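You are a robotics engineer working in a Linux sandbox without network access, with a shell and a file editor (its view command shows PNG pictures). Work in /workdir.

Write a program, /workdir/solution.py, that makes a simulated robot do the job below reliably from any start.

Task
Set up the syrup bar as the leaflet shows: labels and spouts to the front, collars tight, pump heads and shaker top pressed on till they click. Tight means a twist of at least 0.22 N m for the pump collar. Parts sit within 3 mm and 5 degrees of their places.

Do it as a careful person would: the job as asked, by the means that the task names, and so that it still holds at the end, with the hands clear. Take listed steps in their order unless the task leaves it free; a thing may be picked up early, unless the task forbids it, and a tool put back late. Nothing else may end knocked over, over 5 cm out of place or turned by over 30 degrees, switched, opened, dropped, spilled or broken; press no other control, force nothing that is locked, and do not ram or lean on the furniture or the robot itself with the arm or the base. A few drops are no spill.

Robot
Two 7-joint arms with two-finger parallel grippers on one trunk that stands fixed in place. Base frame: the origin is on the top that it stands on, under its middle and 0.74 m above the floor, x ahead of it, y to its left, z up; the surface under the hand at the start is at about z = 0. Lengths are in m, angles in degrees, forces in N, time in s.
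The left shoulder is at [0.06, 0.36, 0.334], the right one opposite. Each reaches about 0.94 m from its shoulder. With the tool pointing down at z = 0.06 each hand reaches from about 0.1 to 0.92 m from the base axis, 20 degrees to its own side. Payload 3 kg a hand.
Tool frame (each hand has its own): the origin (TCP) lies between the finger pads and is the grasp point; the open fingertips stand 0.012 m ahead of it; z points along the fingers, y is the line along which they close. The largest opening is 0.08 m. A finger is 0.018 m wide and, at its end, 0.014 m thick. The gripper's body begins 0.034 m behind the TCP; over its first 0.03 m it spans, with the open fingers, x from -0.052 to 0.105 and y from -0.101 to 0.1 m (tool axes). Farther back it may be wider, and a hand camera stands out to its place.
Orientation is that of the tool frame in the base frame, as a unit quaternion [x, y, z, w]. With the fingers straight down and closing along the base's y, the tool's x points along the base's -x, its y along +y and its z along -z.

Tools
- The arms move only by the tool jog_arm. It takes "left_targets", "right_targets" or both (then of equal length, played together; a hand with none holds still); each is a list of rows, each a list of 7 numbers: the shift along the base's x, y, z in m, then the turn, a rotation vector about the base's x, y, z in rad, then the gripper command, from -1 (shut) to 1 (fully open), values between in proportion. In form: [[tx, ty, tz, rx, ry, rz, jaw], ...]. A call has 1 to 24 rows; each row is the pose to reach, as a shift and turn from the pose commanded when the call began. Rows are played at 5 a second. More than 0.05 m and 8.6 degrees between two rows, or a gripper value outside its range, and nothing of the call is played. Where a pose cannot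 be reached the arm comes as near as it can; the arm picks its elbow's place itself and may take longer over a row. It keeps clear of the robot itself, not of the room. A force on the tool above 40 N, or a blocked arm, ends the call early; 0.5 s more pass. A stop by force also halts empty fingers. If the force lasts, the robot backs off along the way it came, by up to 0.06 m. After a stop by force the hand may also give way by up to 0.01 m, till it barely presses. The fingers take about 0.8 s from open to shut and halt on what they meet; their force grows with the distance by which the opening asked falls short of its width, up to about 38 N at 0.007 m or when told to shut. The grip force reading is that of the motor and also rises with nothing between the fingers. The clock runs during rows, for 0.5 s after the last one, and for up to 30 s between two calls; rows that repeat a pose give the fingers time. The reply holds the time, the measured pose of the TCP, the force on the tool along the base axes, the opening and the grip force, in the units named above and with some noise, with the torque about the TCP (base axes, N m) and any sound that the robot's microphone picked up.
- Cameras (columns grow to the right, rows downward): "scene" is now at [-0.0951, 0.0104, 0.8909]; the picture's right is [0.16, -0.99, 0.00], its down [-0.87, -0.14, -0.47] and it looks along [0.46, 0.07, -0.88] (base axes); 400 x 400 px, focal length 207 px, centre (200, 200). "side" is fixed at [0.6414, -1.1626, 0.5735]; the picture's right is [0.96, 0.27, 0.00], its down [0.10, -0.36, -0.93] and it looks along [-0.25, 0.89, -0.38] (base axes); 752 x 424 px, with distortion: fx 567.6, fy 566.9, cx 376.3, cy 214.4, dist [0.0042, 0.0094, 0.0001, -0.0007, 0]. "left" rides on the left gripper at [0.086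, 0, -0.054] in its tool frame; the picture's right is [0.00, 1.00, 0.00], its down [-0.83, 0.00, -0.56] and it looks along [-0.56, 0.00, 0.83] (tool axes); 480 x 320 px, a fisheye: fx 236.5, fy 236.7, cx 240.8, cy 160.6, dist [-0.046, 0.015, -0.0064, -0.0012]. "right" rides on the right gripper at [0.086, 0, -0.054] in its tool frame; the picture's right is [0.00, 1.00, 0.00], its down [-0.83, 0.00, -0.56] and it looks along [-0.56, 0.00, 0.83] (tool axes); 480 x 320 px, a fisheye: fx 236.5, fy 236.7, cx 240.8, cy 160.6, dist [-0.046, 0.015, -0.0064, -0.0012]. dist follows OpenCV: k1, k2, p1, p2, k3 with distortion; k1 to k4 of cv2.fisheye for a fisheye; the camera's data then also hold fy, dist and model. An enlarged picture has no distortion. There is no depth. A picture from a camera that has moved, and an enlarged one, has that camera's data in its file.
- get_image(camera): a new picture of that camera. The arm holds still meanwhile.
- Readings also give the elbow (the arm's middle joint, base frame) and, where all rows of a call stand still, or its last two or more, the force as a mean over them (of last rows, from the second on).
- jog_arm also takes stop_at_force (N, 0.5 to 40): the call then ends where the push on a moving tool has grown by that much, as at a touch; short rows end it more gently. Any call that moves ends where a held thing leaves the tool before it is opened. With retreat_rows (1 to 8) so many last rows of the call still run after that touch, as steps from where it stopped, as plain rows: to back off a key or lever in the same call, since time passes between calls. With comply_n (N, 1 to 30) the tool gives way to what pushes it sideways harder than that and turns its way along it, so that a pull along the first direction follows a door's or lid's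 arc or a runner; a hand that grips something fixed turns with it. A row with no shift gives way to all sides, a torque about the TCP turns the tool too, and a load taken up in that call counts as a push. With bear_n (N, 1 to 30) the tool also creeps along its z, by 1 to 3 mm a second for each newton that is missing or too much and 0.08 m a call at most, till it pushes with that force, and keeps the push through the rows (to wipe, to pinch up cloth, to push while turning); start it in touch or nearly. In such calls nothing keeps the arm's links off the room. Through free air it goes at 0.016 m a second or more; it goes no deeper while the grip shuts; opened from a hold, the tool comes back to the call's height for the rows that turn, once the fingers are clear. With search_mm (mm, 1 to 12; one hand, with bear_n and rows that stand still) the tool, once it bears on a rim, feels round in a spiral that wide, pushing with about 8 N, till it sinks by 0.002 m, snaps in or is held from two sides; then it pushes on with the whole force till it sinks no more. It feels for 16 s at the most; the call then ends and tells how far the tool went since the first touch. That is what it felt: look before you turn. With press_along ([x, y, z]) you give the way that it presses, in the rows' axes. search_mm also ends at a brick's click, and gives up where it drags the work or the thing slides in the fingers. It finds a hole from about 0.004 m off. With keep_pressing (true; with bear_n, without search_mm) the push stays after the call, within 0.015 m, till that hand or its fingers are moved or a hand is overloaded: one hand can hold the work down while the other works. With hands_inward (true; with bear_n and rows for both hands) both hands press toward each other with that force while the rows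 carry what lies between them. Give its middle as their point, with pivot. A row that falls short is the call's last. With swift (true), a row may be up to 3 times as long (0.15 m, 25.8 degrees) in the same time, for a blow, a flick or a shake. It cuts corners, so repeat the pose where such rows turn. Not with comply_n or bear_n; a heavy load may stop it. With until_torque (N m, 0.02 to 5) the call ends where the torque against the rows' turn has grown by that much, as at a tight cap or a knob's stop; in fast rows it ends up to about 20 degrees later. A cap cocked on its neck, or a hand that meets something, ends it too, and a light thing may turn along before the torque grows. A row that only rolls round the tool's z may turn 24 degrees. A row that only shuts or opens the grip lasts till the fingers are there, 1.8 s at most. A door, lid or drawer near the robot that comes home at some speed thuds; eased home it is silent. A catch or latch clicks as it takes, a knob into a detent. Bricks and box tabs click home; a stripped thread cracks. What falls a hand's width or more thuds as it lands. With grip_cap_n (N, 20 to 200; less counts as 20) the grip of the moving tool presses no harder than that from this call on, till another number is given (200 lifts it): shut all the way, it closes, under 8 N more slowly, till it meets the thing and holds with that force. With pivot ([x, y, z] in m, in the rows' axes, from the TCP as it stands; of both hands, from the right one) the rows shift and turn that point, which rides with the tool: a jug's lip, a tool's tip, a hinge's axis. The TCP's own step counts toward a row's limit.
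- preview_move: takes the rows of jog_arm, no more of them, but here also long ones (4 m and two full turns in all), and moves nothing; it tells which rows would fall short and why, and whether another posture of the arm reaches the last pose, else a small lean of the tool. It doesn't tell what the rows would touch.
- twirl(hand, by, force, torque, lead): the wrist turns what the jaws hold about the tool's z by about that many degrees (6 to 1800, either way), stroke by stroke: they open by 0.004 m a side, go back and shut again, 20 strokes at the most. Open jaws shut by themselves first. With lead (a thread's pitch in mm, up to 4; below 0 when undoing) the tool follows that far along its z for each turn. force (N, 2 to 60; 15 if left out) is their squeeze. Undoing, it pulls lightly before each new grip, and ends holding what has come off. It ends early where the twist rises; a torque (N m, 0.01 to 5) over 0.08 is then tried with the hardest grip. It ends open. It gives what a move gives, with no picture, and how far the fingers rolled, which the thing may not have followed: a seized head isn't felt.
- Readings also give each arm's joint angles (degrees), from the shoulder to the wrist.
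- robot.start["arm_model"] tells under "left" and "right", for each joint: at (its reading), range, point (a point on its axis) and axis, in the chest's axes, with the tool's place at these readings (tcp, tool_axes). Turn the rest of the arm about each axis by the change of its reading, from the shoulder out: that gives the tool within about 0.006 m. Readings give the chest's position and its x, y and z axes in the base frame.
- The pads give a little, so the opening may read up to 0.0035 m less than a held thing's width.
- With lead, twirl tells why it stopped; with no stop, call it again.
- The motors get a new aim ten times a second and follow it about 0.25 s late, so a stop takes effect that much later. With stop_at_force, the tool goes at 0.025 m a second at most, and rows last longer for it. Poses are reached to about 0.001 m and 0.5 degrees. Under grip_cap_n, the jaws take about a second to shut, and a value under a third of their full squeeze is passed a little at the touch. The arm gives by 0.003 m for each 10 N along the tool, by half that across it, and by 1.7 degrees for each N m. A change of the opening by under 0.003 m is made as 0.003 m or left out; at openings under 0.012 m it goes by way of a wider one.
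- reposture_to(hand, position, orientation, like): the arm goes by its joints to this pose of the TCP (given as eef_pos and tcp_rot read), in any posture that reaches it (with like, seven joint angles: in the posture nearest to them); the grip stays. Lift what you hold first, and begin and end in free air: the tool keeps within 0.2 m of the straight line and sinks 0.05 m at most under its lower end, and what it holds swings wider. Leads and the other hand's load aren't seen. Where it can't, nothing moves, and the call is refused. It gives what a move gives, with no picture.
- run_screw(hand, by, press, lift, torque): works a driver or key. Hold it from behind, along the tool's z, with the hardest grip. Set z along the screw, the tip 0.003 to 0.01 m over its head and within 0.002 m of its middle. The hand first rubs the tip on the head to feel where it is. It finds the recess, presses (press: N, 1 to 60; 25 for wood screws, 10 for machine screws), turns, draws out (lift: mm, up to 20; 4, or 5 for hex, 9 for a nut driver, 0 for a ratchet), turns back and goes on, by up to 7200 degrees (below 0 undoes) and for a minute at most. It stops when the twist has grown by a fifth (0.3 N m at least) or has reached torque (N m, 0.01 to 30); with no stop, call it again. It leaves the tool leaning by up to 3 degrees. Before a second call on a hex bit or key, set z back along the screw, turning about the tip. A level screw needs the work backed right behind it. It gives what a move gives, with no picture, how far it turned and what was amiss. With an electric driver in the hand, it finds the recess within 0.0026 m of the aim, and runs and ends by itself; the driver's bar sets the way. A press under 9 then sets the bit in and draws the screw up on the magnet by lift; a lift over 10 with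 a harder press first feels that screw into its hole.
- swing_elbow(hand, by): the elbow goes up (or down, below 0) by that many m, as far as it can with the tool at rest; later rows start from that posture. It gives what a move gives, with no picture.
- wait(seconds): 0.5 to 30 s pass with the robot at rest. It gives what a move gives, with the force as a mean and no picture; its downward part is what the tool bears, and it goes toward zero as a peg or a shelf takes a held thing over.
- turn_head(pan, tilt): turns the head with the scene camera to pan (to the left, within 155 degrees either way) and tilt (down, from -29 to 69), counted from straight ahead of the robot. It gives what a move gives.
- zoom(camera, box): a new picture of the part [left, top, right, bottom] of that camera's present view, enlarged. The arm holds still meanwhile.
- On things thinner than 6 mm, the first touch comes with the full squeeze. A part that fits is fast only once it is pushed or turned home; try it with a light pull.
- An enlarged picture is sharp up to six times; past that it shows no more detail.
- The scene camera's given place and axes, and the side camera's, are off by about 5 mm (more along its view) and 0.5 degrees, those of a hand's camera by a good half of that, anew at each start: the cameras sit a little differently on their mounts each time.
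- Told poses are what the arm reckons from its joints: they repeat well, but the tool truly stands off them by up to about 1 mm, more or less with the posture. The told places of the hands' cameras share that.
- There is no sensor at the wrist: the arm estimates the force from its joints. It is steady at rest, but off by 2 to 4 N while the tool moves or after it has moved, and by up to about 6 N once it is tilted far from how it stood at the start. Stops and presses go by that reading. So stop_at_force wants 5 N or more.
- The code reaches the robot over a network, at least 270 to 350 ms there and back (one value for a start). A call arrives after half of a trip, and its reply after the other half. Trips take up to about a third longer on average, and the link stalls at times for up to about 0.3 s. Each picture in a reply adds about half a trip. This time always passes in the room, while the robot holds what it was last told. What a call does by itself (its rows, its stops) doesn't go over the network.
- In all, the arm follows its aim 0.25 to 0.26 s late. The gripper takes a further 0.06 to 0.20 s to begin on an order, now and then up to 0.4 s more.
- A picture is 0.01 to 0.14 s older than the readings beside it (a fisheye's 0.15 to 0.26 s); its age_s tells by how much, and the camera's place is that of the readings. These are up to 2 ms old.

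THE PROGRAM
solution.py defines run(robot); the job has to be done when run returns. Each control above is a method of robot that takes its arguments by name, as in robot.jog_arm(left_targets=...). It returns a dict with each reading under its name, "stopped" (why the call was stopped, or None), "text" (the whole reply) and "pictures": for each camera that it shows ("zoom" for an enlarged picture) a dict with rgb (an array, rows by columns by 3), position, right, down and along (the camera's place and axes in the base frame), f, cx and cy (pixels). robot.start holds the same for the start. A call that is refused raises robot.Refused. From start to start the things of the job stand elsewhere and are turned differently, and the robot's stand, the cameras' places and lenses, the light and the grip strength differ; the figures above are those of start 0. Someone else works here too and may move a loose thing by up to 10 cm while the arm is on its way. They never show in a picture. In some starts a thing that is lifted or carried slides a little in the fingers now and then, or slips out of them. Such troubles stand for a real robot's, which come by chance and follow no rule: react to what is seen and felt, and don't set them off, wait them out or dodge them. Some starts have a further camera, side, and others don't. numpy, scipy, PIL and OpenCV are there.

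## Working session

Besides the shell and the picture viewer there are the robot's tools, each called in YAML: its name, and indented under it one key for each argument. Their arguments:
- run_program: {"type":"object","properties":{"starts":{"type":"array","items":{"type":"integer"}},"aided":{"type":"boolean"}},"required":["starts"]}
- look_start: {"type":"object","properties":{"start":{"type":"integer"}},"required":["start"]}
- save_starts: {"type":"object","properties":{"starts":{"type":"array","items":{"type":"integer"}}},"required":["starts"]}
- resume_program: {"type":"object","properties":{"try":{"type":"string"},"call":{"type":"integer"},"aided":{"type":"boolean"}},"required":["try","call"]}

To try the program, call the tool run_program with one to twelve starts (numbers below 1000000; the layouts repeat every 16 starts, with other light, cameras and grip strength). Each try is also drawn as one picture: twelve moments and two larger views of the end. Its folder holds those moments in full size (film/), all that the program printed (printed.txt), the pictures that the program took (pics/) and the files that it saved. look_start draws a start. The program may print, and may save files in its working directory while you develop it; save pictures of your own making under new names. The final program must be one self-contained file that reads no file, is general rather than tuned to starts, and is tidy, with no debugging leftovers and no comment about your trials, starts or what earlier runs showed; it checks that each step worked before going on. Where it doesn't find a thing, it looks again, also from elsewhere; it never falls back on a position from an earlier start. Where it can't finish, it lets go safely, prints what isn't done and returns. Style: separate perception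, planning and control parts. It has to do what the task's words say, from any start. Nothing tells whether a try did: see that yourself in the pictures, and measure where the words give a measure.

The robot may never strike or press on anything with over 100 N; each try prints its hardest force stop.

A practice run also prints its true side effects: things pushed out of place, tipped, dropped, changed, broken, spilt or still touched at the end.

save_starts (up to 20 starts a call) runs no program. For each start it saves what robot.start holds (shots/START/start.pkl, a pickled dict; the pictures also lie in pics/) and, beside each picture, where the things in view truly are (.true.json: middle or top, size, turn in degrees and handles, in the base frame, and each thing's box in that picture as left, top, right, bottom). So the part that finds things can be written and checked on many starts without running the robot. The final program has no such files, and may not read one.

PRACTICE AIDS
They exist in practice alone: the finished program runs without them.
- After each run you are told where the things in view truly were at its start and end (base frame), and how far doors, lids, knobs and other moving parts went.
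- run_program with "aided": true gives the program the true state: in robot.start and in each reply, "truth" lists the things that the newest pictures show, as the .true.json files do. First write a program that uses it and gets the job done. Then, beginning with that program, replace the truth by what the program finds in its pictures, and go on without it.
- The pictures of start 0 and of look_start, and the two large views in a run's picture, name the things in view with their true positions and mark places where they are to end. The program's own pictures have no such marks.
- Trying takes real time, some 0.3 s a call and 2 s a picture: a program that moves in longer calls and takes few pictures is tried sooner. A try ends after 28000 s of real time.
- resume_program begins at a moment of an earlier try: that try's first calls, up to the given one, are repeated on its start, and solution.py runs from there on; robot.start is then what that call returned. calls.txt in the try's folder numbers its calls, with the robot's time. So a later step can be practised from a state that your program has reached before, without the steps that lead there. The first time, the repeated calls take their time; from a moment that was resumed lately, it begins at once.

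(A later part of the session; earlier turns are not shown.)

```bash
cd /workdir; cat dev/p0_head.py dev/p1_shapes.py
```

```text
"""Sets up the syrup bar as its leaflet shows.

The file has four parts: the shapes of the things, perception (finding things and measuring their
poses in pictures), planning (arm postures and collision-free ways) and control (moves, skills and
the order of the job). Lengths are in metres and angles in radians unless a name says otherwise.
"""
from contextlib import suppress
from dataclasses import dataclass, field, replace
from functools import cached_property

import cv2
import numpy as np
from scipy import ndimage
from scipy.sparse import csr_matrix
from scipy.sparse.csgraph import dijkstra
from scipy.spatial import cKDTree
from scipy.spatial.transform import Rotation

HANDS = ("left", "right")
OTHER = {"left": "right", "right": "left"}
UP = np.array([0.0, 0.0, 1.0])
DEG = np.pi / 180


class Trouble(Exception):
    """A step did not go as it should."""


def pose(position=(0, 0, 0), rotation=None):
    T = np.eye(4)
    T[:3, 3] = position
    if rotation is not None:
        T[:3, :3] = rotation
    return T


def turn(axis, angle):
    return Rotation.from_euler(axis, angle).as_matrix()


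def upright(x, y, z=0.0, yaw=0.0):
    return pose((x, y, z), turn("z", yaw))


def shifted(T, shift):
    return pose(T[:3, 3] + shift, T[:3, :3])


def raised(T, height):
    return shifted(T, height * UP)


def backed(T, distance):
    return shifted(T, -distance * T[:3, 2])


def inverse(T):
    return pose(-T[:3, :3].T @ T[:3, 3], T[:3, :3].T)


def apply(T, points):
    return np.asarray(points) @ T[:3, :3].T + T[:3, 3]


def yaw_of(T):
    return np.arctan2(T[1, 0] - T[0, 1], T[0, 0] + T[1, 1])


def lean_of(T):
    return np.arccos(np.clip(T[2, 2], -1, 1))


def wrap(angle, period=2 * np.pi):
    return (angle + period / 2) % period - period / 2


def unit(v):
    return v / (np.linalg.norm(v, axis=-1, keepdims=True) + 1e-12)


def rotation_between(A, B):
    """The rotation vector, in base axes, that takes pose A's axes to pose B's."""
    return Rotation.from_matrix(B[:3, :3] @ A[:3, :3].T).as_rotvec()


def apart(A, B):
    return np.linalg.norm(A[:2, 3] - B[:2, 3])


def tool_pose(position, heading, tilt=0.0):
    """Fingers down, the hand camera looking toward `heading`; `tilt` leans the fingers that way too."""
    return pose(position, turn("z", heading) @ turn("y", np.pi - tilt))


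@dataclass
class Solid:
    """A box, or with `radius` a box rounded in plan (an upright cylinder if it has no width)."""
    frame: np.ndarray
    half: tuple
    radius: float = 0.0

    def moved(self, T):
        return Solid(T @ self.frame, self.half, self.radius)


def box(x, y, z):
    bounds = np.array([x, y, z], float)
    return Solid(pose(bounds.mean(1)), tuple(np.diff(bounds)[:, 0] / 2))


def cylinder(radius, z, x=0.0, y=0.0):
    return Solid(pose((x, y, np.mean(z))), (0.0, 0.0, (z[1] - z[0]) / 2), radius)


def moved(solids, T):
    return [solid.moved(T) for solid in solids]


def distances(solids, points):
    """Signed distances from points (..., 3) to each solid: (..., len(solids))."""
    frames = np.array([s.frame for s in solids], np.float32)
    axes = frames[:, :3, :3].transpose(1, 2, 0).reshape(3, -1)
    origins = np.einsum("sij,si->js", frames[:, :3, :3], frames[:, :3, 3])
    flat = np.asarray(points, np.float32).reshape(-1, 3)
    d = np.abs((flat @ axes).reshape(len(flat), 3, -1) - origins) - np.array([s.half for s in solids], np.float32).T
    plan = (np.hypot(np.maximum(d[:, 0], 0), np.maximum(d[:, 1], 0)) + np.minimum(np.maximum(d[:, 0], d[:, 1]), 0)
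            - np.array([s.radius for s in solids], np.float32))
    out = np.hypot(np.maximum(plan, 0), np.maximum(d[:, 2], 0)) + np.minimum(np.maximum(plan, d[:, 2]), 0)
    return out.reshape(np.shape(points)[:-1] + (len(solids),))


# ======================================================================================================
# The things. A thing's frame stands at the middle of its foot, z up, with its front toward -y.
# ======================================================================================================

def segment(a, b, spacing):
    a, b = np.array(a, float), np.array(b, float)
    count = max(2, int(np.linalg.norm(b - a) / spacing))
    t = (np.arange(count)[:, None] + 0.75) / (count + 0.5)
    return np.hstack([a + t * (b - a), np.tile(unit(b - a), (count, 1))])


def circle(radius, z, count, x=0.0, y=0.0):
    angle = np.arange(count) * 2 * np.pi / count
    c, s, one = np.cos(angle), np.sin(angle), np.ones(count)
    return np.stack([x + radius * c, y + radius * s, z * one, -s, c, 0 * one], 1)


def rectangle(x, y, z, spacing, corner=0.0):
    return ([segment((x[0] + corner, v, z), (x[1] - corner, v, z), spacing) for v in y]
            + [segment((u, y[0] + corner, z), (u, y[1] - corner, z), spacing) for u in x])


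def span(middle, half):
    return middle - half, middle + half


def walls(x, y, z, thickness):
    return [box((x[0], x[0] + thickness), y, z), box((x[1] - thickness, x[1]), y, z),
            box(x, (y[0], y[0] + thickness), z), box(x, (y[1] - thickness, y[1]), z)]


@dataclass(eq=False)
class Shape:
    """`creases` are rows of edge points with their tangents and `barrels` (radius, z0, z1, x, y) the round parts
    whose outline is seen. `opaque` solids hide what lies behind them and `bulk` is kept clear of. `lid` is the height of
    the level face that is looked for, and the edges repeat after a turn by `symmetry` (0 for any turn)."""
    name: str
    creases: list
    opaque: list
    bulk: list
    barrels: list = field(default_factory=list)
    lid: float = 0.0
    symmetry: float = 0.0

    @property
    def points(self):
        return np.vstack(self.creases)[:, :3]

    @property
    def radius(self):
        return np.linalg.norm(self.points[:, :2], axis=1).max()

    def edges(self, eye):
        rows = list(self.creases)
        for radius, z0, z1, *middle in self.barrels:
            dx, dy = eye[:2] - middle
            for side in (-1, 1) if np.hypot(dx, dy) > 2 * radius else ():
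                angle = np.arctan2(dy, dx) + side * np.arccos(radius / np.hypot(dx, dy))
                outward = np.array([np.cos(angle), np.sin(angle)])
                if (outward * middle >= 0).all():
                    x, y = middle + radius * outward
                    rows.append(segment((x, y, z0), (x, y, z1), max((radius + np.hypot(*middle) / 2) / 6, 0.001)))
        return rows


FLOOR_Z = 0.016
POCKET_X, POCKET_Y = (-0.152, -0.076, 0.0, 0.076), 0.0255
RING_X, TROUGH_X, TROUGH_Y = 0.152, -0.038, -0.0335


def stand_shape():
    plate = span(0, 0.1948), span(0, 0.0623)
    rim, bed = (span(TROUGH_X, 0.15), span(TROUGH_Y, 0.025)), (span(TROUGH_X, 0.146), span(TROUGH_Y, 0.021))
    creases = rectangle(*plate, FLOOR_Z - 0.0003, 0.005, 0.003) + rectangle(*plate, 0.0003, 0.005, 0.003)
    creases += rectangle(*rim, 0.022, 0.008) + rectangle(*bed, 0.022, 0.008) + rectangle(*bed, FLOOR_Z, 0.008)
    creases += [circle(0.0276, 0.036, 36, RING_X, POCKET_Y), circle(0.0247, 0.036, 36, RING_X, POCKET_Y),
                circle(0.0276, FLOOR_Z, 24, RING_X, POCKET_Y)]
    opaque = [box(*plate, (0.001, FLOOR_Z - 0.001)), cylinder(0.0276, (0.01, 0.036), RING_X, POCKET_Y)] + walls(*rim, (0.01, 0.022), 0.004)
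    for x in POCKET_X:
        for half, z, spacing in ((0.031, 0.044, 0.005), (0.028, 0.044, 0.005), (0.031, FLOOR_Z, 0.008), (0.026, FLOOR_Z, 0.008)):
            creases += rectangle(span(x, half), span(POCKET_Y, half), z, spacing)
        opaque += walls(span(x, 0.031), span(POCKET_Y, 0.031), (0.01, 0.044), 0.003)
    bulk = [box(*plate, (0, 0.022)), box((-0.183, 0.107), span(POCKET_Y, 0.031), (0, 0.044)),
            cylinder(0.028, (0, 0.036), RING_X, POCKET_Y)]
    return Shape("stand", creases, opaque, bulk, lid=FLOOR_Z, symmetry=2 * np.pi)


def flask_shape(name):
    top, foot, core = span(0, 0.0245), span(0, 0.025), span(0, 0.0232)
    creases = rectangle(top, top, 0.103, 0.002, 0.004) + rectangle(foot, foot, 0.001, 0.004, 0.005)
    creases += [circle(0.014, 0.1343, 20), circle(0.0107, 0.134, 14), circle(0.023, 0.1028, 28)]
    barrels = [(0.014, 0.117, 0.134, 0, 0)] + [(0.005, 0.004, 0.098, x, y) for x in span(0, 0.02) for y in span(0, 0.02)]
    opaque = [box(core, core, (0.001, 0.103)), cylinder(0.0135, (0.1, 0.133))]
    return Shape(name, creases, opaque, [box(top, top, (0, 0.103)), cylinder(0.015, (0.1, 0.135))], barrels, 0.103, np.pi / 2)


def round_shape(name, steps, rings, lid):
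    """A turned part from its steps (radius, z0, z1) and its visible rings (radius, z)."""
    solids = [cylinder(radius, (z0, z1)) for radius, z0, z1 in steps]
    creases = [circle(radius, z, int(16 + 1800 * radius)) for radius, z in rings]
    return Shape(name, creases, solids, solids, [(*step, 0, 0) for step in steps], lid)


def stacked(lower, upper, height):
    """The shape of one turned part with another on it."""
    lift = upright(0, 0, height)
    return replace(lower, creases=lower.creases + [rows + [0, 0, height, 0, 0, 0] for rows in upper.creases],
                   opaque=lower.opaque + moved(upper.opaque, lift),
                   barrels=lower.barrels + [np.add(barrel, (0, height, height, 0, 0)) for barrel in upper.barrels])


def head_shape():
    body = round_shape("pump head", [(0.014, 0, 0.0188)], [(0.014, 0.0188), (0.012, 0.0209), (0.014, 0.0136), (0.014, 0.0)], 0.02)
    spout = [segment((x, -0.015, z), (x, -0.055, z), 0.0015) for x in span(0, 0.004) for z in (0.019, 0.012)]
    tip = segment((-0.004, -0.0549, 0.019), (0.004, -0.0549, 0.019), 0.0015)
    solids = body.bulk + [box(span(0, 0.004), (-0.055, -0.01), (0.012, 0.019))]
    return replace(body, creases=body.creases + spout + [tip], opaque=solids, bulk=solids, symmetry=2 * np.pi)


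def top_shape():
    rings = [(0.0231, z) for z in (0.0, 0.0121, 0.014, 0.0161)] + [(0.0215, 0.0177)]
    body = round_shape("shaker top", [(0.0232, 0.0, 0.0161)], rings, 0.0177)
    dots = [circle(0.0015, 0.0177, 6, *middle[:2]) for radius, count in ((0, 1), (0.0068, 6), (0.0136, 12))
            for middle in circle(radius, 0, count)]
    solids = body.bulk + [cylinder(0.0213, (0.016, 0.0177))]
    return replace(body, creases=body.creases + dots, opaque=solids, bulk=solids, symmetry=np.pi / 3)


def trough_shape():
    x, y = span(0, 0.145), span(0, 0.02)
    creases = (rectangle(x, y, 0.0195, 0.002, 0.006) + rectangle(span(0, 0.1435), span(0, 0.0185), 0.0198, 0.002, 0.006)
               + rectangle(x, y, 0.001, 0.004, 0.006))
    creases = [rows[::3] if len(rows) > 30 else rows for rows in creases]
    return Shape("drip trough", creases, [box(x, y, (0, 0.0195))], walls(x, y, (0, 0.02), 0.0015), lid=0.02, symmetry=np.pi)


def rack_shape():
    x, y = span(0, 0.109), span(0, 0.0217)
    creases = rectangle(x, y, RACK_Z, 0.004) + [circle(0.0136, RACK_Z + 0.0015, 16, hole) for hole in RACK_HOLES]
    return Shape("rack", creases, [box(x, y, (RACK_Z - 0.012, RACK_Z))], [box(x, span(0, 0.031), (0, RACK_Z))],
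                 lid=RACK_Z, symmetry=np.pi)


def leaflet_shape():
    lean = pose(rotation=turn("x", 60 * DEG))
    flat = rectangle(span(0, 0.212), (0, 0.302), 0, 0.008) + rectangle((0.01, 0.196), (0.015, 0.074), 0, 0.003)
    creases = [np.hstack([apply(lean, rows[:, :3]), apply(lean, rows[:, 3:])]) for rows in flat]
    bulk = [box(span(0, 0.214), (0, 0.306), (-0.02, 0)).moved(lean), box(span(0, 0.214), (0.12, 0.2), (0, 0.2))]
    return Shape("leaflet", creases, bulk[:1], bulk, symmetry=2 * np.pi)


RACK_Z, RACKED_Z, RACK_HOLES = 0.122, 0.006, (-0.078, -0.026, 0.026, 0.078)
STAND, TROUGH, HEAD, TOP = stand_shape(), trough_shape(), head_shape(), top_shape()
FLASKS = [flask_shape(flavour + " flask") for flavour in ("cake batter", "chocolate", "raspberry", "mint")]
RACK, LEAFLET = rack_shape(), leaflet_shape()
PUMP = round_shape("pump", [(0.003, 0.001, 0.064), (0.009, 0.081, 0.116), (0.0136, 0.116, 0.1175), (0.006, 0.1175, 0.145), (0.004, 0.146, 0.155)],
                   [(0.003, 0.0005), (0.0135, 0.1175), (0.006, 0.1448), (0.004, 0.155), (0.003, 0.156)], 0.1175)
COLLAR = round_shape("pump collar", [(0.0184, 0.0, 0.013)], [(0.0177, 0.0171), (0.0065, 0.0171), (0.0182, 0.0)], 0.017)
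COLLAR.opaque = COLLAR.bulk = COLLAR.bulk + [cylinder(0.0177, (0.013, 0.0171))]
SHAKER = round_shape("sprinkle shaker", [(0.022, 0.002, 0.0547)],
                     [(0.022, 0.0), (0.022, 0.0547), (0.0188, 0.0575), (0.0165, 0.0575), (0.0196, 0.0666), (0.0166, 0.0676)], 0.03)
SHAKER.bulk = SHAKER.bulk + [cylinder(0.0196, (0.054, 0.068))]
COLLAR_Z = 0.1035
COLLARED_PUMP = stacked(PUMP, COLLAR, COLLAR_Z)
```

```bash
cd /workdir; cat dev/p2a_fit.py dev/p2b_find.py
```

```text
# ======================================================================================================
# Perception, part 1: pictures, and poses measured from the edges in them
# ======================================================================================================

CAMERA_ON_TOOL = pose((0.086, 0, -0.054), np.array([[0, -0.8272, -0.5619], [1, 0, 0], [0, -0.5619, 0.8272]]))
RESTING = np.array([0.02, 0.02, 0.0002, 0.001, 0.001, 0.5])
UNCALIBRATED = np.array([0.02, 0.02, 0.004, 0.005, 0.005, 0.5])
HELD_FIRM = np.array([0.001, 0.001, 0.0004, 0.007, 0.007, 0.03])
HELD_LOOSELY = np.array([0.002, 0.001, 0.003, 0.01, 0.06, 0.1])


def twist(values):
    return pose(values[:3], Rotation.from_rotvec(values[3:]).as_matrix())


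def sample(image, uv):
    flat = np.asarray(uv, np.float32).reshape(-1, 2)
    padded = np.resize(flat, (max(1, -(-len(flat) // 1024)), 1024, 2))
    values = cv2.remap(image, padded, None, cv2.INTER_LINEAR, borderMode=cv2.BORDER_REPLICATE)
    return values.reshape((-1,) + image.shape[2:])[:len(flat)].reshape(np.shape(uv)[:-1] + image.shape[2:])


def hidden(points, eye, solids, slack=0.0003):
    """Which points have one of the solids between them and the eye."""
    result = np.zeros(len(points), bool)
    if not len(solids):
        return result
    centres = np.array([solid.frame[:3, 3] for solid in solids]) - eye
    sizes = np.linalg.norm([np.add(solid.half, (solid.radius, 0, 0)) for solid in solids], axis=1)
    grazed = (centres ** 2).sum(1)[:, None] - (centres @ unit(points - eye).T) ** 2 < sizes[:, None] ** 2
    for k in np.flatnonzero(grazed.any(1)):
        solid, back, chosen = solids[k], inverse(solids[k].frame), grazed[k] & ~result
        start = apply(back, points[chosen])
        ray = apply(back, eye) - start + 1e-9
        half = np.array(solid.half) + [solid.radius, solid.radius, 0] - slack
        a, b = (-half - start) / ray, (half - start) / ray
        enter, leave = np.minimum(a, b).max(1), np.maximum(a, b).min(1)
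        if solid.radius:
            square = (ray[:, :2] ** 2).sum(1)
            middle = -(start[:, :2] * ray[:, :2]).sum(1) / square
            reach = middle ** 2 - ((start[:, :2] ** 2).sum(1) - half[0] ** 2) / square
            enter = np.maximum(enter, middle - np.sqrt(np.maximum(reach, 0)))
            leave = np.minimum(leave, middle + np.sqrt(np.maximum(reach, 0)))
        result[chosen] = np.maximum(enter, 0) < np.minimum(leave, 1)
    return result


@dataclass
class Tones:
    """The smoothed logarithm of a picture's colours, with the size of its slope's noise."""
    image: np.ndarray
    noise: float
    blur: float

    @cached_property
    def edges(self):
        """For each pixel, twice the direction across an edge, as a vector that is as long as the edge is clear."""
        gx, gy = (cv2.Sobel(self.image, cv2.CV_32F, *order, scale=1 / 8) for order in ((1, 0), (0, 1)))
        xx, yy, xy = (np.einsum("ijk,ijk->ij", a, b) for a, b in ((gx, gx), (gy, gy), (gx, gy)))
        window = 2 * int(self.blur + 0.5) + 1
        scale = cv2.dilate(xx + yy, np.ones((window, window))) + (2.5 * self.noise) ** 2
        return np.dstack([(xx - yy) / scale, 2 * xy / scale]).astype(np.float32)


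class Picture:
    """A picture with its camera. `mount` corrects the told pose; `blockers` are solids that may hide things."""

    def __init__(self, data, camera, mount=np.eye(4), blockers=()):
        self.rgb, self.camera, self.blockers = data["rgb"], camera, list(blockers)
        axes = Rotation.from_matrix(np.column_stack([data["right"], data["down"], data["along"]])).as_matrix()
        self.told = pose(data["position"], axes)
        self.pose = self.told @ mount
        self.focal = np.array([data["f"], data.get("fy", data["f"])])
        self.centre = np.array([data["cx"], data["cy"]]) - (0.5 if camera == "scene" else 0.0)
        self.fisheye = data["dist"] if data.get("model") == "fisheye" else None
        self.size = np.array(self.rgb.shape[1::-1])
        self.logarithm = np.log(self.rgb + np.float32(0.15 * np.percentile(self.rgb[::4, ::4], 75) + 2))
        self._tones = {}

    @property
    def eye(self):
        return self.pose[:3, 3]

    def project(self, points):
        local = (points - self.eye) @ self.pose[:3, :3]
        if self.fisheye is None:
            return local[..., :2] / np.maximum(local[..., 2:], 1e-4) * self.focal + self.centre
        radius = np.linalg.norm(local[..., :2], axis=-1, keepdims=True) + 1e-12
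        angle = np.minimum(np.arctan2(radius, local[..., 2:]), 1.4)
        bent = angle * np.polyval(np.r_[self.fisheye[::-1], 1], angle ** 2)
        return local[..., :2] / radius * bent * self.focal + self.centre

    def shows(self, uv, border=3):
        u, v = np.moveaxis(uv, -1, 0)
        inside = (u > border) & (v > border) & (u < self.size[0] - 1 - border) & (v < self.size[1] - 1 - border)
        return inside if self.fisheye is None else inside & (np.linalg.norm(uv - self.centre, axis=-1) < 0.48 * self.size[0])

    def grain(self, point):
        """The size of a pixel at this point."""
        return np.linalg.norm(point - self.eye) / self.focal[0]

    def tones(self, blur):
        blur = 2 ** (round(2 * np.log2(max(blur, 0.7))) / 2)
        if blur not in self._tones:
            image = cv2.GaussianBlur(self.logarithm, (0, 0), blur)
            noise = np.median(np.linalg.norm(np.diff(image[::5], axis=1), axis=-1)) + 0.004 / blur
            self._tones[blur] = Tones(image, noise, blur)
        return self._tones[blur]


class Outline:
    """The edge points of a shape at pose T that a picture shows, or with `whole` all that face its camera."""

    def __init__(self, shape, T, picture, whole=False):
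        eye = apply(inverse(T), picture.eye)
        rows = np.vstack(shape.edges(eye))
        keep = ~hidden(rows[:, :3], eye, shape.opaque) & (np.abs((unit(rows[:, :3] - eye) * rows[:, 3:]).sum(1)) < 0.96)
        if not whole:
            points = apply(T, rows[keep, :3])
            keep[keep] = picture.shows(picture.project(points)) & ~hidden(points, picture.eye, picture.blockers)
        self.picture, self.index, self.local = picture, np.flatnonzero(keep), rows[keep]
        self.place(T)

    def place(self, T):
        self.points = apply(T, self.local[:, :3])
        self.uv = self.picture.project(self.points)
        self.along = unit(self.picture.project(self.points + 1e-5 * self.local[:, 3:] @ T[:3, :3].T) - self.uv)
        self.across = self.along[:, ::-1] * [1, -1]

    def match(self, reach):
        """For each point: how far off the likeliest edge within `reach` lies, how sure that is, and
        the direction in space in which that distance is counted."""
        picture = self.picture
        slopes = np.stack([((picture.project(self.points + 1e-5 * axis) - self.uv) * self.across).sum(1) / 1e-5
                           for axis in np.eye(3)], 1)
        scale = np.linalg.norm(slopes, axis=1)
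        pixels = max(reach * np.median(scale), 1.3)
        blur = max(pixels / 5, 0.8)
        tones = picture.tones(blur)
        steps = np.arange(-pixels - 1.5 * blur, pixels + 1.6 * blur, blur / 2)
        steps -= steps.mean()
        strip = (self.uv[:, None, None] + steps[:, None, None] * self.across[:, None, None]
                 + blur * np.array([-3, -1, 1, 3])[:, None] * self.along[:, None, None])
        slope = np.gradient(sample(tones.image, strip), blur / 2, axis=1)
        strength = np.linalg.norm(slope.mean(2), axis=-1)
        ragged = slope.var(2).sum(-1)[:, 1:-1]
        before, here, after = strength[:, :-2], strength[:, 1:-1], strength[:, 2:]
        offsets = steps[1:-1] + blur / 4 * np.clip((after - before) / np.maximum(2 * here - before - after, 1e-9), -1, 1)
        clear = np.where((here > before) & (here >= after), here ** 2 / (here ** 2 + (1.5 * tones.noise) ** 2 + 2 * ragged), 0)
        merit = clear * (here / strength.max(1, keepdims=True).clip(1e-9)) ** 0.7 * np.exp(-(offsets / pixels) ** 2)
        best = (np.arange(len(merit)), merit.argmax(1))
        sure = clear[best] * np.clip(1 - (offsets[best] / pixels) ** 2, 0, 1) ** 2
        return offsets[best] / scale, sure, slopes / scale[:, None]


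@dataclass
class Fit:
    """A pose with its evidence: the shape's edge points that are in view, the directions across which they were
    looked for in the picture, and how surely each was found there."""
    pose: np.ndarray
    local: np.ndarray = field(default_factory=lambda: np.zeros((0, 3)))
    across: np.ndarray = field(default_factory=lambda: np.zeros((0, 3)))
    sure: np.ndarray = field(default_factory=lambda: np.zeros(0))

    @property
    def support(self):
        return self.sure.sum() / (len(self.sure) + 4)

    def support_against(self, rival):
        """The support from those edges alone that the rival has elsewhere."""
        gaps = ((apply(rival.pose, self.local) - apply(self.pose, self.local)) * self.across).sum(1)
        weights = np.clip(np.abs(gaps) / 0.001 - 0.3, 0, 1)
        return weights @ self.sure / (weights.sum() + 10)

    def lead_over(self, rival):
        return self.support_against(rival) - rival.support_against(self)


def levers(points, directions, frame):
    """How a distance along each direction grows with a twist of the points in `frame`."""
    return np.hstack([directions @ frame[:3, :3], np.cross(points - frame[:3, 3], directions) @ frame[:3, :3]])


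def refine(shape, T, picture, freedom=RESTING, reach=0.002, axes=None):
    """Draws the shape's edges onto those in the picture. `freedom` is how far the pose is likely to be
    from T, as shifts and turns in the frame `axes`."""
    axes = T if axes is None else axes
    fit, state = Fit(T), np.zeros(6)
    finest = max(0.0004, 1.3 * picture.grain(T[:3, 3]))
    for window in np.r_[np.geomspace(max(reach, finest), finest, 6), finest, finest]:
        outline = Outline(shape, fit.pose, picture)
        if len(outline.points) < 6:
            break
        offsets, sure, directions = outline.match(window)
        J = levers(outline.points, directions, shifted(axes, axes[:3, :3] @ state[:3]))
        weight = sure * min(1, 100 / len(sure)) / (0.6 * window) ** 2
        state = state + np.linalg.solve(np.diag(freedom ** -2.0) + J.T @ (J * weight[:, None]), J.T @ (weight * offsets) - state / freedom ** 2)
        fit = Fit(axes @ twist(state) @ inverse(axes) @ T, outline.local[:, :3], directions, sure)
    return fit


def search(shape, guesses, shifts, picture, step, keep=3):
    """The poses among all guesses, each moved by all shifts, whose edges lie best on the picture's."""
    edges = picture.tones(0.7 * step / picture.grain(guesses[0][:3, 3])).edges
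    scores = np.zeros((len(guesses), len(shifts)))
    for k, T in enumerate(guesses):
        outline = Outline(shape, T, picture)
        every = len(outline.points) // 120 + 1
        points, (nx, ny) = outline.points[::every], outline.across[::every].T
        uv = picture.project(points + shifts[:, None])
        seen = picture.shows(uv)
        agreement = np.einsum("spk,kp->sp", sample(edges, uv), [nx * nx - ny * ny, 2 * nx * ny])
        scores[k] = (agreement * seen).sum(1) / (seen.sum(1) + 10)
    found = []
    for _ in range(keep):
        k, i = np.unravel_index(scores.argmax(), scores.shape)
        found.append(shifted(guesses[k], shifts[i]))
        near = [j for j, T in enumerate(guesses) if np.linalg.norm(rotation_between(T, guesses[k])) < 15 * DEG]
        scores[np.ix_(near, np.linalg.norm(shifts - shifts[i], axis=1) < 2.5 * step)] = -1
    return found


def grid_of(step, *spans):
    """Shifts within an ellipse whose half axes are the given vectors."""
    counts = [max(1, int(round(np.linalg.norm(v) / step))) for v in spans]
    t = np.stack(np.meshgrid(*[np.linspace(-1, 1, 2 * n + 1) for n in counts]), -1).reshape(-1, len(spans))
    return t[np.linalg.norm(t, axis=1) < 1.1] @ np.array(spans)


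def locate(shape, T, picture, radius, swing=0.0, freedom=RESTING):
    """The best fit of an upright shape within `radius` of T, and turned by up to `swing` from it."""
    step = max(radius / 14, 0.0007, 0.8 * picture.grain(T[:3, 3]))
    swing = min(swing, shape.symmetry / 2)
    count = int(np.ceil(swing * shape.radius / (2 * step)))
    guesses = [T @ upright(0, 0, 0, yaw) for yaw in np.linspace(-swing, swing, 2 * count + 1) * (count > 0)]
    if freedom[2] > 0.002:
        guesses = [shifted(G, depth * picture.pose[:3, 2]) for G in guesses for depth in freedom[2] * np.linspace(-2, 2, 7)]
    starts = search(shape, guesses, grid_of(step, (radius, 0, 0), (0, radius, 0)), picture, step)
    return max((refine(shape, start, picture, freedom, 2 * step) for start in starts), key=lambda fit: fit.support)


def locate_in_hand(shape, T, tool, picture):
    """The fit of a shape that was held at T. It may have rolled between the pads, and where that fits clearly better,
    it is taken to have slid along them or swung between them."""
    rolls = {HEAD: 18, **{flask: 9 for flask in FLASKS}}.get(shape, 0)
    rolled = [T @ upright(0, 0, 0, yaw * DEG) for yaw in range(-rolls, rolls + 1, 2)]
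    starts = [T] + search(shape, rolled, grid_of(0.0007, 0.0014 * tool[:3, 0], 0.0014 * tool[:3, 1]), picture, 0.0007, 1)
    firm = max((refine(shape, start, picture, HELD_FIRM, 0.0012, tool) for start in starts), key=lambda fit: fit.support)
    pitches = np.linspace(-1, 1, 2 * int(np.linalg.norm(T[:3, 3] - tool[:3, 3]) / 0.015 + shape.radius / 0.02) + 3) * 9 * DEG
    guesses = [tool @ pose(rotation=turn("y", pitch)) @ inverse(tool) @ G for pitch in pitches for G in [firm.pose] + rolled[::2] * (rolls > 0)]
    down = unit(np.cross(np.cross(UP, tool[:3, 1]), tool[:3, 1]))
    shifts = grid_of(0.0008, 0.003 * np.cross(down, tool[:3, 1]), 0.013 * down) + 0.007 * down
    starts = [firm.pose] + search(shape, guesses, shifts, picture, 0.0008, 5)
    fits = [refine(shape, start, picture, HELD_LOOSELY, 0.0015, tool) for start in starts]
    slid = max(fits, key=lambda fit: fit.support)
    return slid if slid.lead_over(firm) > 0.2 and slid.support > firm.support + 0.04 else firm


def calibrate(shape, pictures, seen_at, known=None):
    """Fits a resting shape's pose, unless it is `known`, together with the error of the camera's mount, starting
    from where each picture by itself shows it. Returns the pose and the mount."""
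    spread = np.r_[RESTING if known is None else [0.0003] * 6, [0.003] * 3, [0.006] * 3]
    state = np.zeros(12)
    T = upright(*seen_at[0][:2, 3], 0, yaw_of(seen_at[0])) if known is None else known
    in_camera = [inverse(picture.pose) @ seen for picture, seen in zip(pictures, seen_at)]
    for round_, window in enumerate((0.001, 0.001, 0.001, 0.001, 0.001, 0.0008, 0.0008)):
        normal, pull = np.diag(spread ** -2.0), -state / spread ** 2
        for picture, seen in zip(pictures, in_camera):
            picture.pose = picture.told @ twist(state[6:])
            joint = T @ twist(state[:6])
            outline = Outline(shape, picture.pose @ seen if round_ < 4 else joint, picture)
            offsets, sure, directions = outline.match(window)
            offsets = offsets + ((outline.points - apply(joint, outline.local[:, :3])) * directions).sum(1)
            J = np.hstack([levers(outline.points, directions, joint), -levers(outline.points, directions, picture.pose)])
            weight = sure * min(1, 30 / len(sure)) / 0.0007 ** 2 / (1 + (round_ > 1) * (offsets / 0.001) ** 2)
            normal, pull = normal + J.T @ (J * weight[:, None]), pull + J.T @ (weight * offsets)
        state = state + np.linalg.solve(normal, pull)
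    return T @ twist(state[:6]), twist(state[6:])


# ======================================================================================================
# Perception, part 2: finding the things on the table
# ======================================================================================================

WHOLE_AREA = np.array([[-0.02, 0.78], [-0.85, 0.85]])


@dataclass
class Paint:
    """The tint that a thing shows at the points `core` (its brightness, redness and blueness against the table's),
    and the share of its edges that can be made out from afar."""
    core: np.ndarray
    tint: tuple
    spread: tuple
    clarity: float = 0.62

    def likeness(self, colours, table):
        tints = (colours - table) @ [[1 / 3, 1, 0], [1 / 3, -1, -1], [1 / 3, 0, 1]]
        return np.exp(-0.5 * (tints - self.tint) ** 2 @ np.power(self.spread, -2)).astype(np.float32)


def lattice(xs, ys, zs):
    return np.stack(np.meshgrid(xs, ys, zs), -1).reshape(-1, 3)


def rings(z, *radii):
    return np.vstack([circle(radius, z, 12)[:, :3] for radius in radii])


FLASK_CORE = lattice((-0.02, 0.02), (-0.02, 0.02), (0.04, 0.06, 0.08, 0.09, 0.1))
PAINTS = {
    STAND: Paint(lattice(np.linspace(-0.18, 0.18, 12), (-0.05, 0, 0.05), [0.03]), (-0.8, 0, 0.1), (0.35, 0.17, 0.14), 0.5),
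    RACK: Paint(lattice((-0.1, -0.052, 0, 0.052, 0.1), (-0.015, 0, 0.015), [RACK_Z]), (-0.1, 0.12, -0.17), (0.3, 0.08, 0.08), 0.72),
    TROUGH: Paint(lattice(np.linspace(-0.13, 0.13, 9), (-0.01, 0, 0.01), [0.02]), (0.1, -0.07, 0.13), (0.45, 0.12, 0.09), 0.56),
    FLASKS[0]: Paint(FLASK_CORE, (0.05, 0, -0.2), (0.3, 0.07, 0.08)),
    FLASKS[1]: Paint(FLASK_CORE, (-0.86, 0.14, 0.02), (0.35, 0.16, 0.1)),
    FLASKS[2]: Paint(FLASK_CORE, (-0.72, 0.6, 0.15), (0.35, 0.22, 0.12)),
    FLASKS[3]: Paint(FLASK_CORE, (-0.5, -0.45, -0.32), (0.35, 0.2, 0.17)),
    SHAKER: Paint(rings(0.03, 0.007, 0.014, 0.02), (-0.07, 0.23, 0.14), (0.3, 0.12, 0.08), 0.38),
    HEAD: Paint(rings(0.02, 0.007), (-0.75, -0.1, 0.17), (0.35, 0.12, 0.1), 0.7),
    COLLAR: Paint(rings(0.017, 0.012), (-0.15, 0.12, -0.54), (0.45, 0.15, 0.2), 0.75),
    TOP: Paint(rings(0.0177, 0.01, 0.018), (0.1, -0.08, 0.14), (0.6, 0.15, 0.12), 0.48),
}


def plan_view(picture, z, step, area):
    """The picture's colours on a level grid at height z, the grid's points, and which of them it shows."""
    x, y = (np.arange(low, high, step) for low, high in area)
    points = np.stack([*np.meshgrid(x, y), np.full((len(y), len(x)), z)], -1)
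    uv = picture.project(points)
    coarse = points[::4, ::4]
    covered = hidden(coarse.reshape(-1, 3), picture.eye, picture.blockers).reshape(coarse.shape[:2])
    shown = picture.shows(uv) & ~np.repeat(np.repeat(covered, 4, 0), 4, 1)[:len(y), :len(x)]
    blur = 0.4 * step / picture.grain(points.mean((0, 1)))
    return sample(picture.tones(blur).image, uv), points, shown


def table_colour(picture, area):
    colours, _, shown = plan_view(picture, 0, 0.004, area)
    return np.median(colours[shown] if shown.any() else colours.reshape(-1, 3), axis=0)


def table_edges(picture, table):
    """The table's area, from where its colour ends at the sides and from the dark gap at its far edge."""
    colours, points, shown = plan_view(picture, 0, 0.004, np.array([[0.3, 0.92], [-1.0, 1.0]]))
    x, y = points[0, :, 0], points[:, 0, 1]
    plain = Paint(None, (-0.1, 0, 0), (0.45, 0.12, 0.15)).likeness(colours, table) > 0.25
    share = (plain & shown)[:, x < 0.75].sum(1) / shown[:, x < 0.75].sum(1).clip(1)
    left = y[(y > 0.42) & ((ndimage.maximum_filter1d(share, 15, origin=-7) < 0.2) | (y == y[-1]))][0]
    brightness = np.median(colours[(y > left - 1.0) & (y < left)].mean(-1), axis=0)
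    far = x[x > 0.7][np.gradient(brightness)[x > 0.7].argmin()]
    return np.array([[WHOLE_AREA[0, 0], far], [WHOLE_AREA[1, 0], left]])


def lid_template(shape, yaw, step, half):
    """Layers that correlate with edge directions along the lid's outline and with the right colour inside it."""
    rows, spin = np.vstack(shape.creases), np.exp(1j * yaw)
    rows = rows[np.abs(rows[:, 2] - shape.lid) < 0.0025]
    edge, along, core = ((v[:, 0] + 1j * v[:, 1]) * spin for v in (rows, rows[:, 3:], PAINTS[shape].core))
    template = np.zeros((2 * half + 1, 2 * half + 1, 3), np.float32)
    for layer, (places, weights) in enumerate(((edge, -(along ** 2).real), (edge, -(along ** 2).imag), (core, 0.5))):
        cells = tuple(np.round(v / step).astype(int) + half for v in (places.imag, places.real))
        np.add.at(template[..., layer], cells, weights / max(1, len(places)))
    return template


def lid_matches(shape, picture, area, table):
    """Upright poses within the area at which the picture looks most like the shape's lid, the best first."""
    step = max(np.clip(shape.radius / 30, 0.0008, 0.003), picture.grain(np.r_[area.mean(1), 0]))
    half = int(shape.radius / step) + 1
    colours, points, shown = plan_view(picture, shape.lid, step, area + [-half * step, half * step])
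    if shown.sum() < 100:
        return
    image = cv2.GaussianBlur(colours, (0, 0), 0.6)
    noise = np.median(np.linalg.norm(np.diff(image, axis=1), axis=-1)[shown[:, 1:]]) + 0.004
    likeness = PAINTS[shape].likeness(cv2.GaussianBlur(colours, (0, 0), 0.0015 / step), table) * shown
    layers = cv2.GaussianBlur(np.dstack([Tones(image, noise, 1).edges * shown[..., None], likeness]), (0, 0), 0.6)
    likely = cv2.dilate(cv2.GaussianBlur(likeness, (0, 0), 0.005 / step), np.ones((int(max(0.025, shape.radius) / step),) * 2)) > 0.35
    patches = ndimage.find_objects(ndimage.label(likely[half:-half, half:-half])[0])
    points, best = points[half:-half, half:-half], np.zeros(np.subtract(shown.shape, 2 * half), np.float32)
    best_yaw = np.zeros(best.shape)
    for yaw in np.linspace(0, shape.symmetry, int(shape.symmetry * half / 2.5) + 1, endpoint=False):
        template = lid_template(shape, yaw, step, half)
        for patch in patches:
            score = cv2.matchTemplate(layers[tuple(slice(s.start, s.stop + 2 * half) for s in patch)], template, cv2.TM_CCORR)
            best_yaw[patch][score > best[patch]], best[patch] = yaw, np.maximum(best[patch], score)
    while best.max() > 0.2:
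        cell = np.unravel_index(best.argmax(), best.shape)
        yield upright(*points[cell][:2], 0, best_yaw[cell])
        cv2.circle(best, (int(cell[1]), int(cell[0])), int(min(1.5 * shape.radius, 0.035) / step), 0, -1)


def spot(shape, picture, area, count, taken=(), freedom=RESTING):
    """Sightings (score, pose) of the shape standing within the area and clear of the solids `taken`, the surest first."""
    table, paint, found = table_colour(picture, area), PAINTS[shape], []
    for T in lid_matches(shape, picture, area, table):
        if len(taken) and distances(taken, apply(T, paint.core * [1, 1, 0] + 0.01 * UP)).min() < 0:
            continue
        yaws = (0, np.pi) if shape is STAND else (0,)
        fit = max((locate(shape, T @ upright(0, 0, 0, yaw), picture, 0.009, 0, freedom) for yaw in yaws), key=lambda fit: fit.support)
        colour = np.median(sample(picture.tones(1).image, picture.project(apply(fit.pose, paint.core))), axis=0)
        share = len(fit.sure) / len(Outline(shape, fit.pose, picture, whole=True).points)
        found.append((fit.support / paint.clarity * paint.likeness(colour, table) ** 0.3 * min(1, share / 0.7), fit.pose))
        if sum(score > 0.9 for score, _ in found) >= count or len(found) == count + 8:
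            break
    return sorted(found, key=lambda sighting: -sighting[0])


def spot_leaflet(picture, area):
    guesses = [upright(0.56, area[1, 1] - 0.65, 0, yaw) for yaw in np.arange(-115, -64, 2.5) * DEG]
    starts = search(LEAFLET, guesses, grid_of(0.006, (0.16, 0, 0), (0, 0.35, 0)), picture, 0.006, 2)
    return max((locate(LEAFLET, start, picture, 0.035, 2 * DEG) for start in starts), key=lambda fit: fit.support)


def label_signs(T, picture):
    """For each face of a flask that the picture shows well (by quarter turns from its front): how much it looks like
    the label, which has dark lettering on paper under a coloured band."""
    x, z = np.arange(-0.015, 0.015, 0.0004), np.arange(0.036, 0.086, 0.0004)
    signs = {}
    for quarter in range(4):
        face = T @ upright(0, 0, 0, quarter * np.pi / 2)
        points = apply(face, lattice(x, [-0.025], z)).reshape(len(x), len(z), 3)
        uv, probes = picture.project(points), points[::12, ::12].reshape(-1, 3)
        facing = unit(picture.eye - points.mean((0, 1))) @ -face[:3, 1]
        if facing > 0.27 and picture.shows(uv).all() and hidden(probes, picture.eye, picture.blockers).mean() < 0.2:
            colours = sample(picture.tones(0.7).image, uv)
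            strokes = cv2.morphologyEx(colours.mean(-1), cv2.MORPH_BLACKHAT, np.ones((1, 31)))
            paper, band = (np.median(colours[:, np.abs(z - height) < 0.004], axis=(0, 1)) for height in (0.067, 0.081))
            signs[quarter] = np.sqrt(np.percentile(strokes[:, np.abs(z - 0.054) < 0.009], 90) * max(0.0, (paper - band).max()))
    return signs
```

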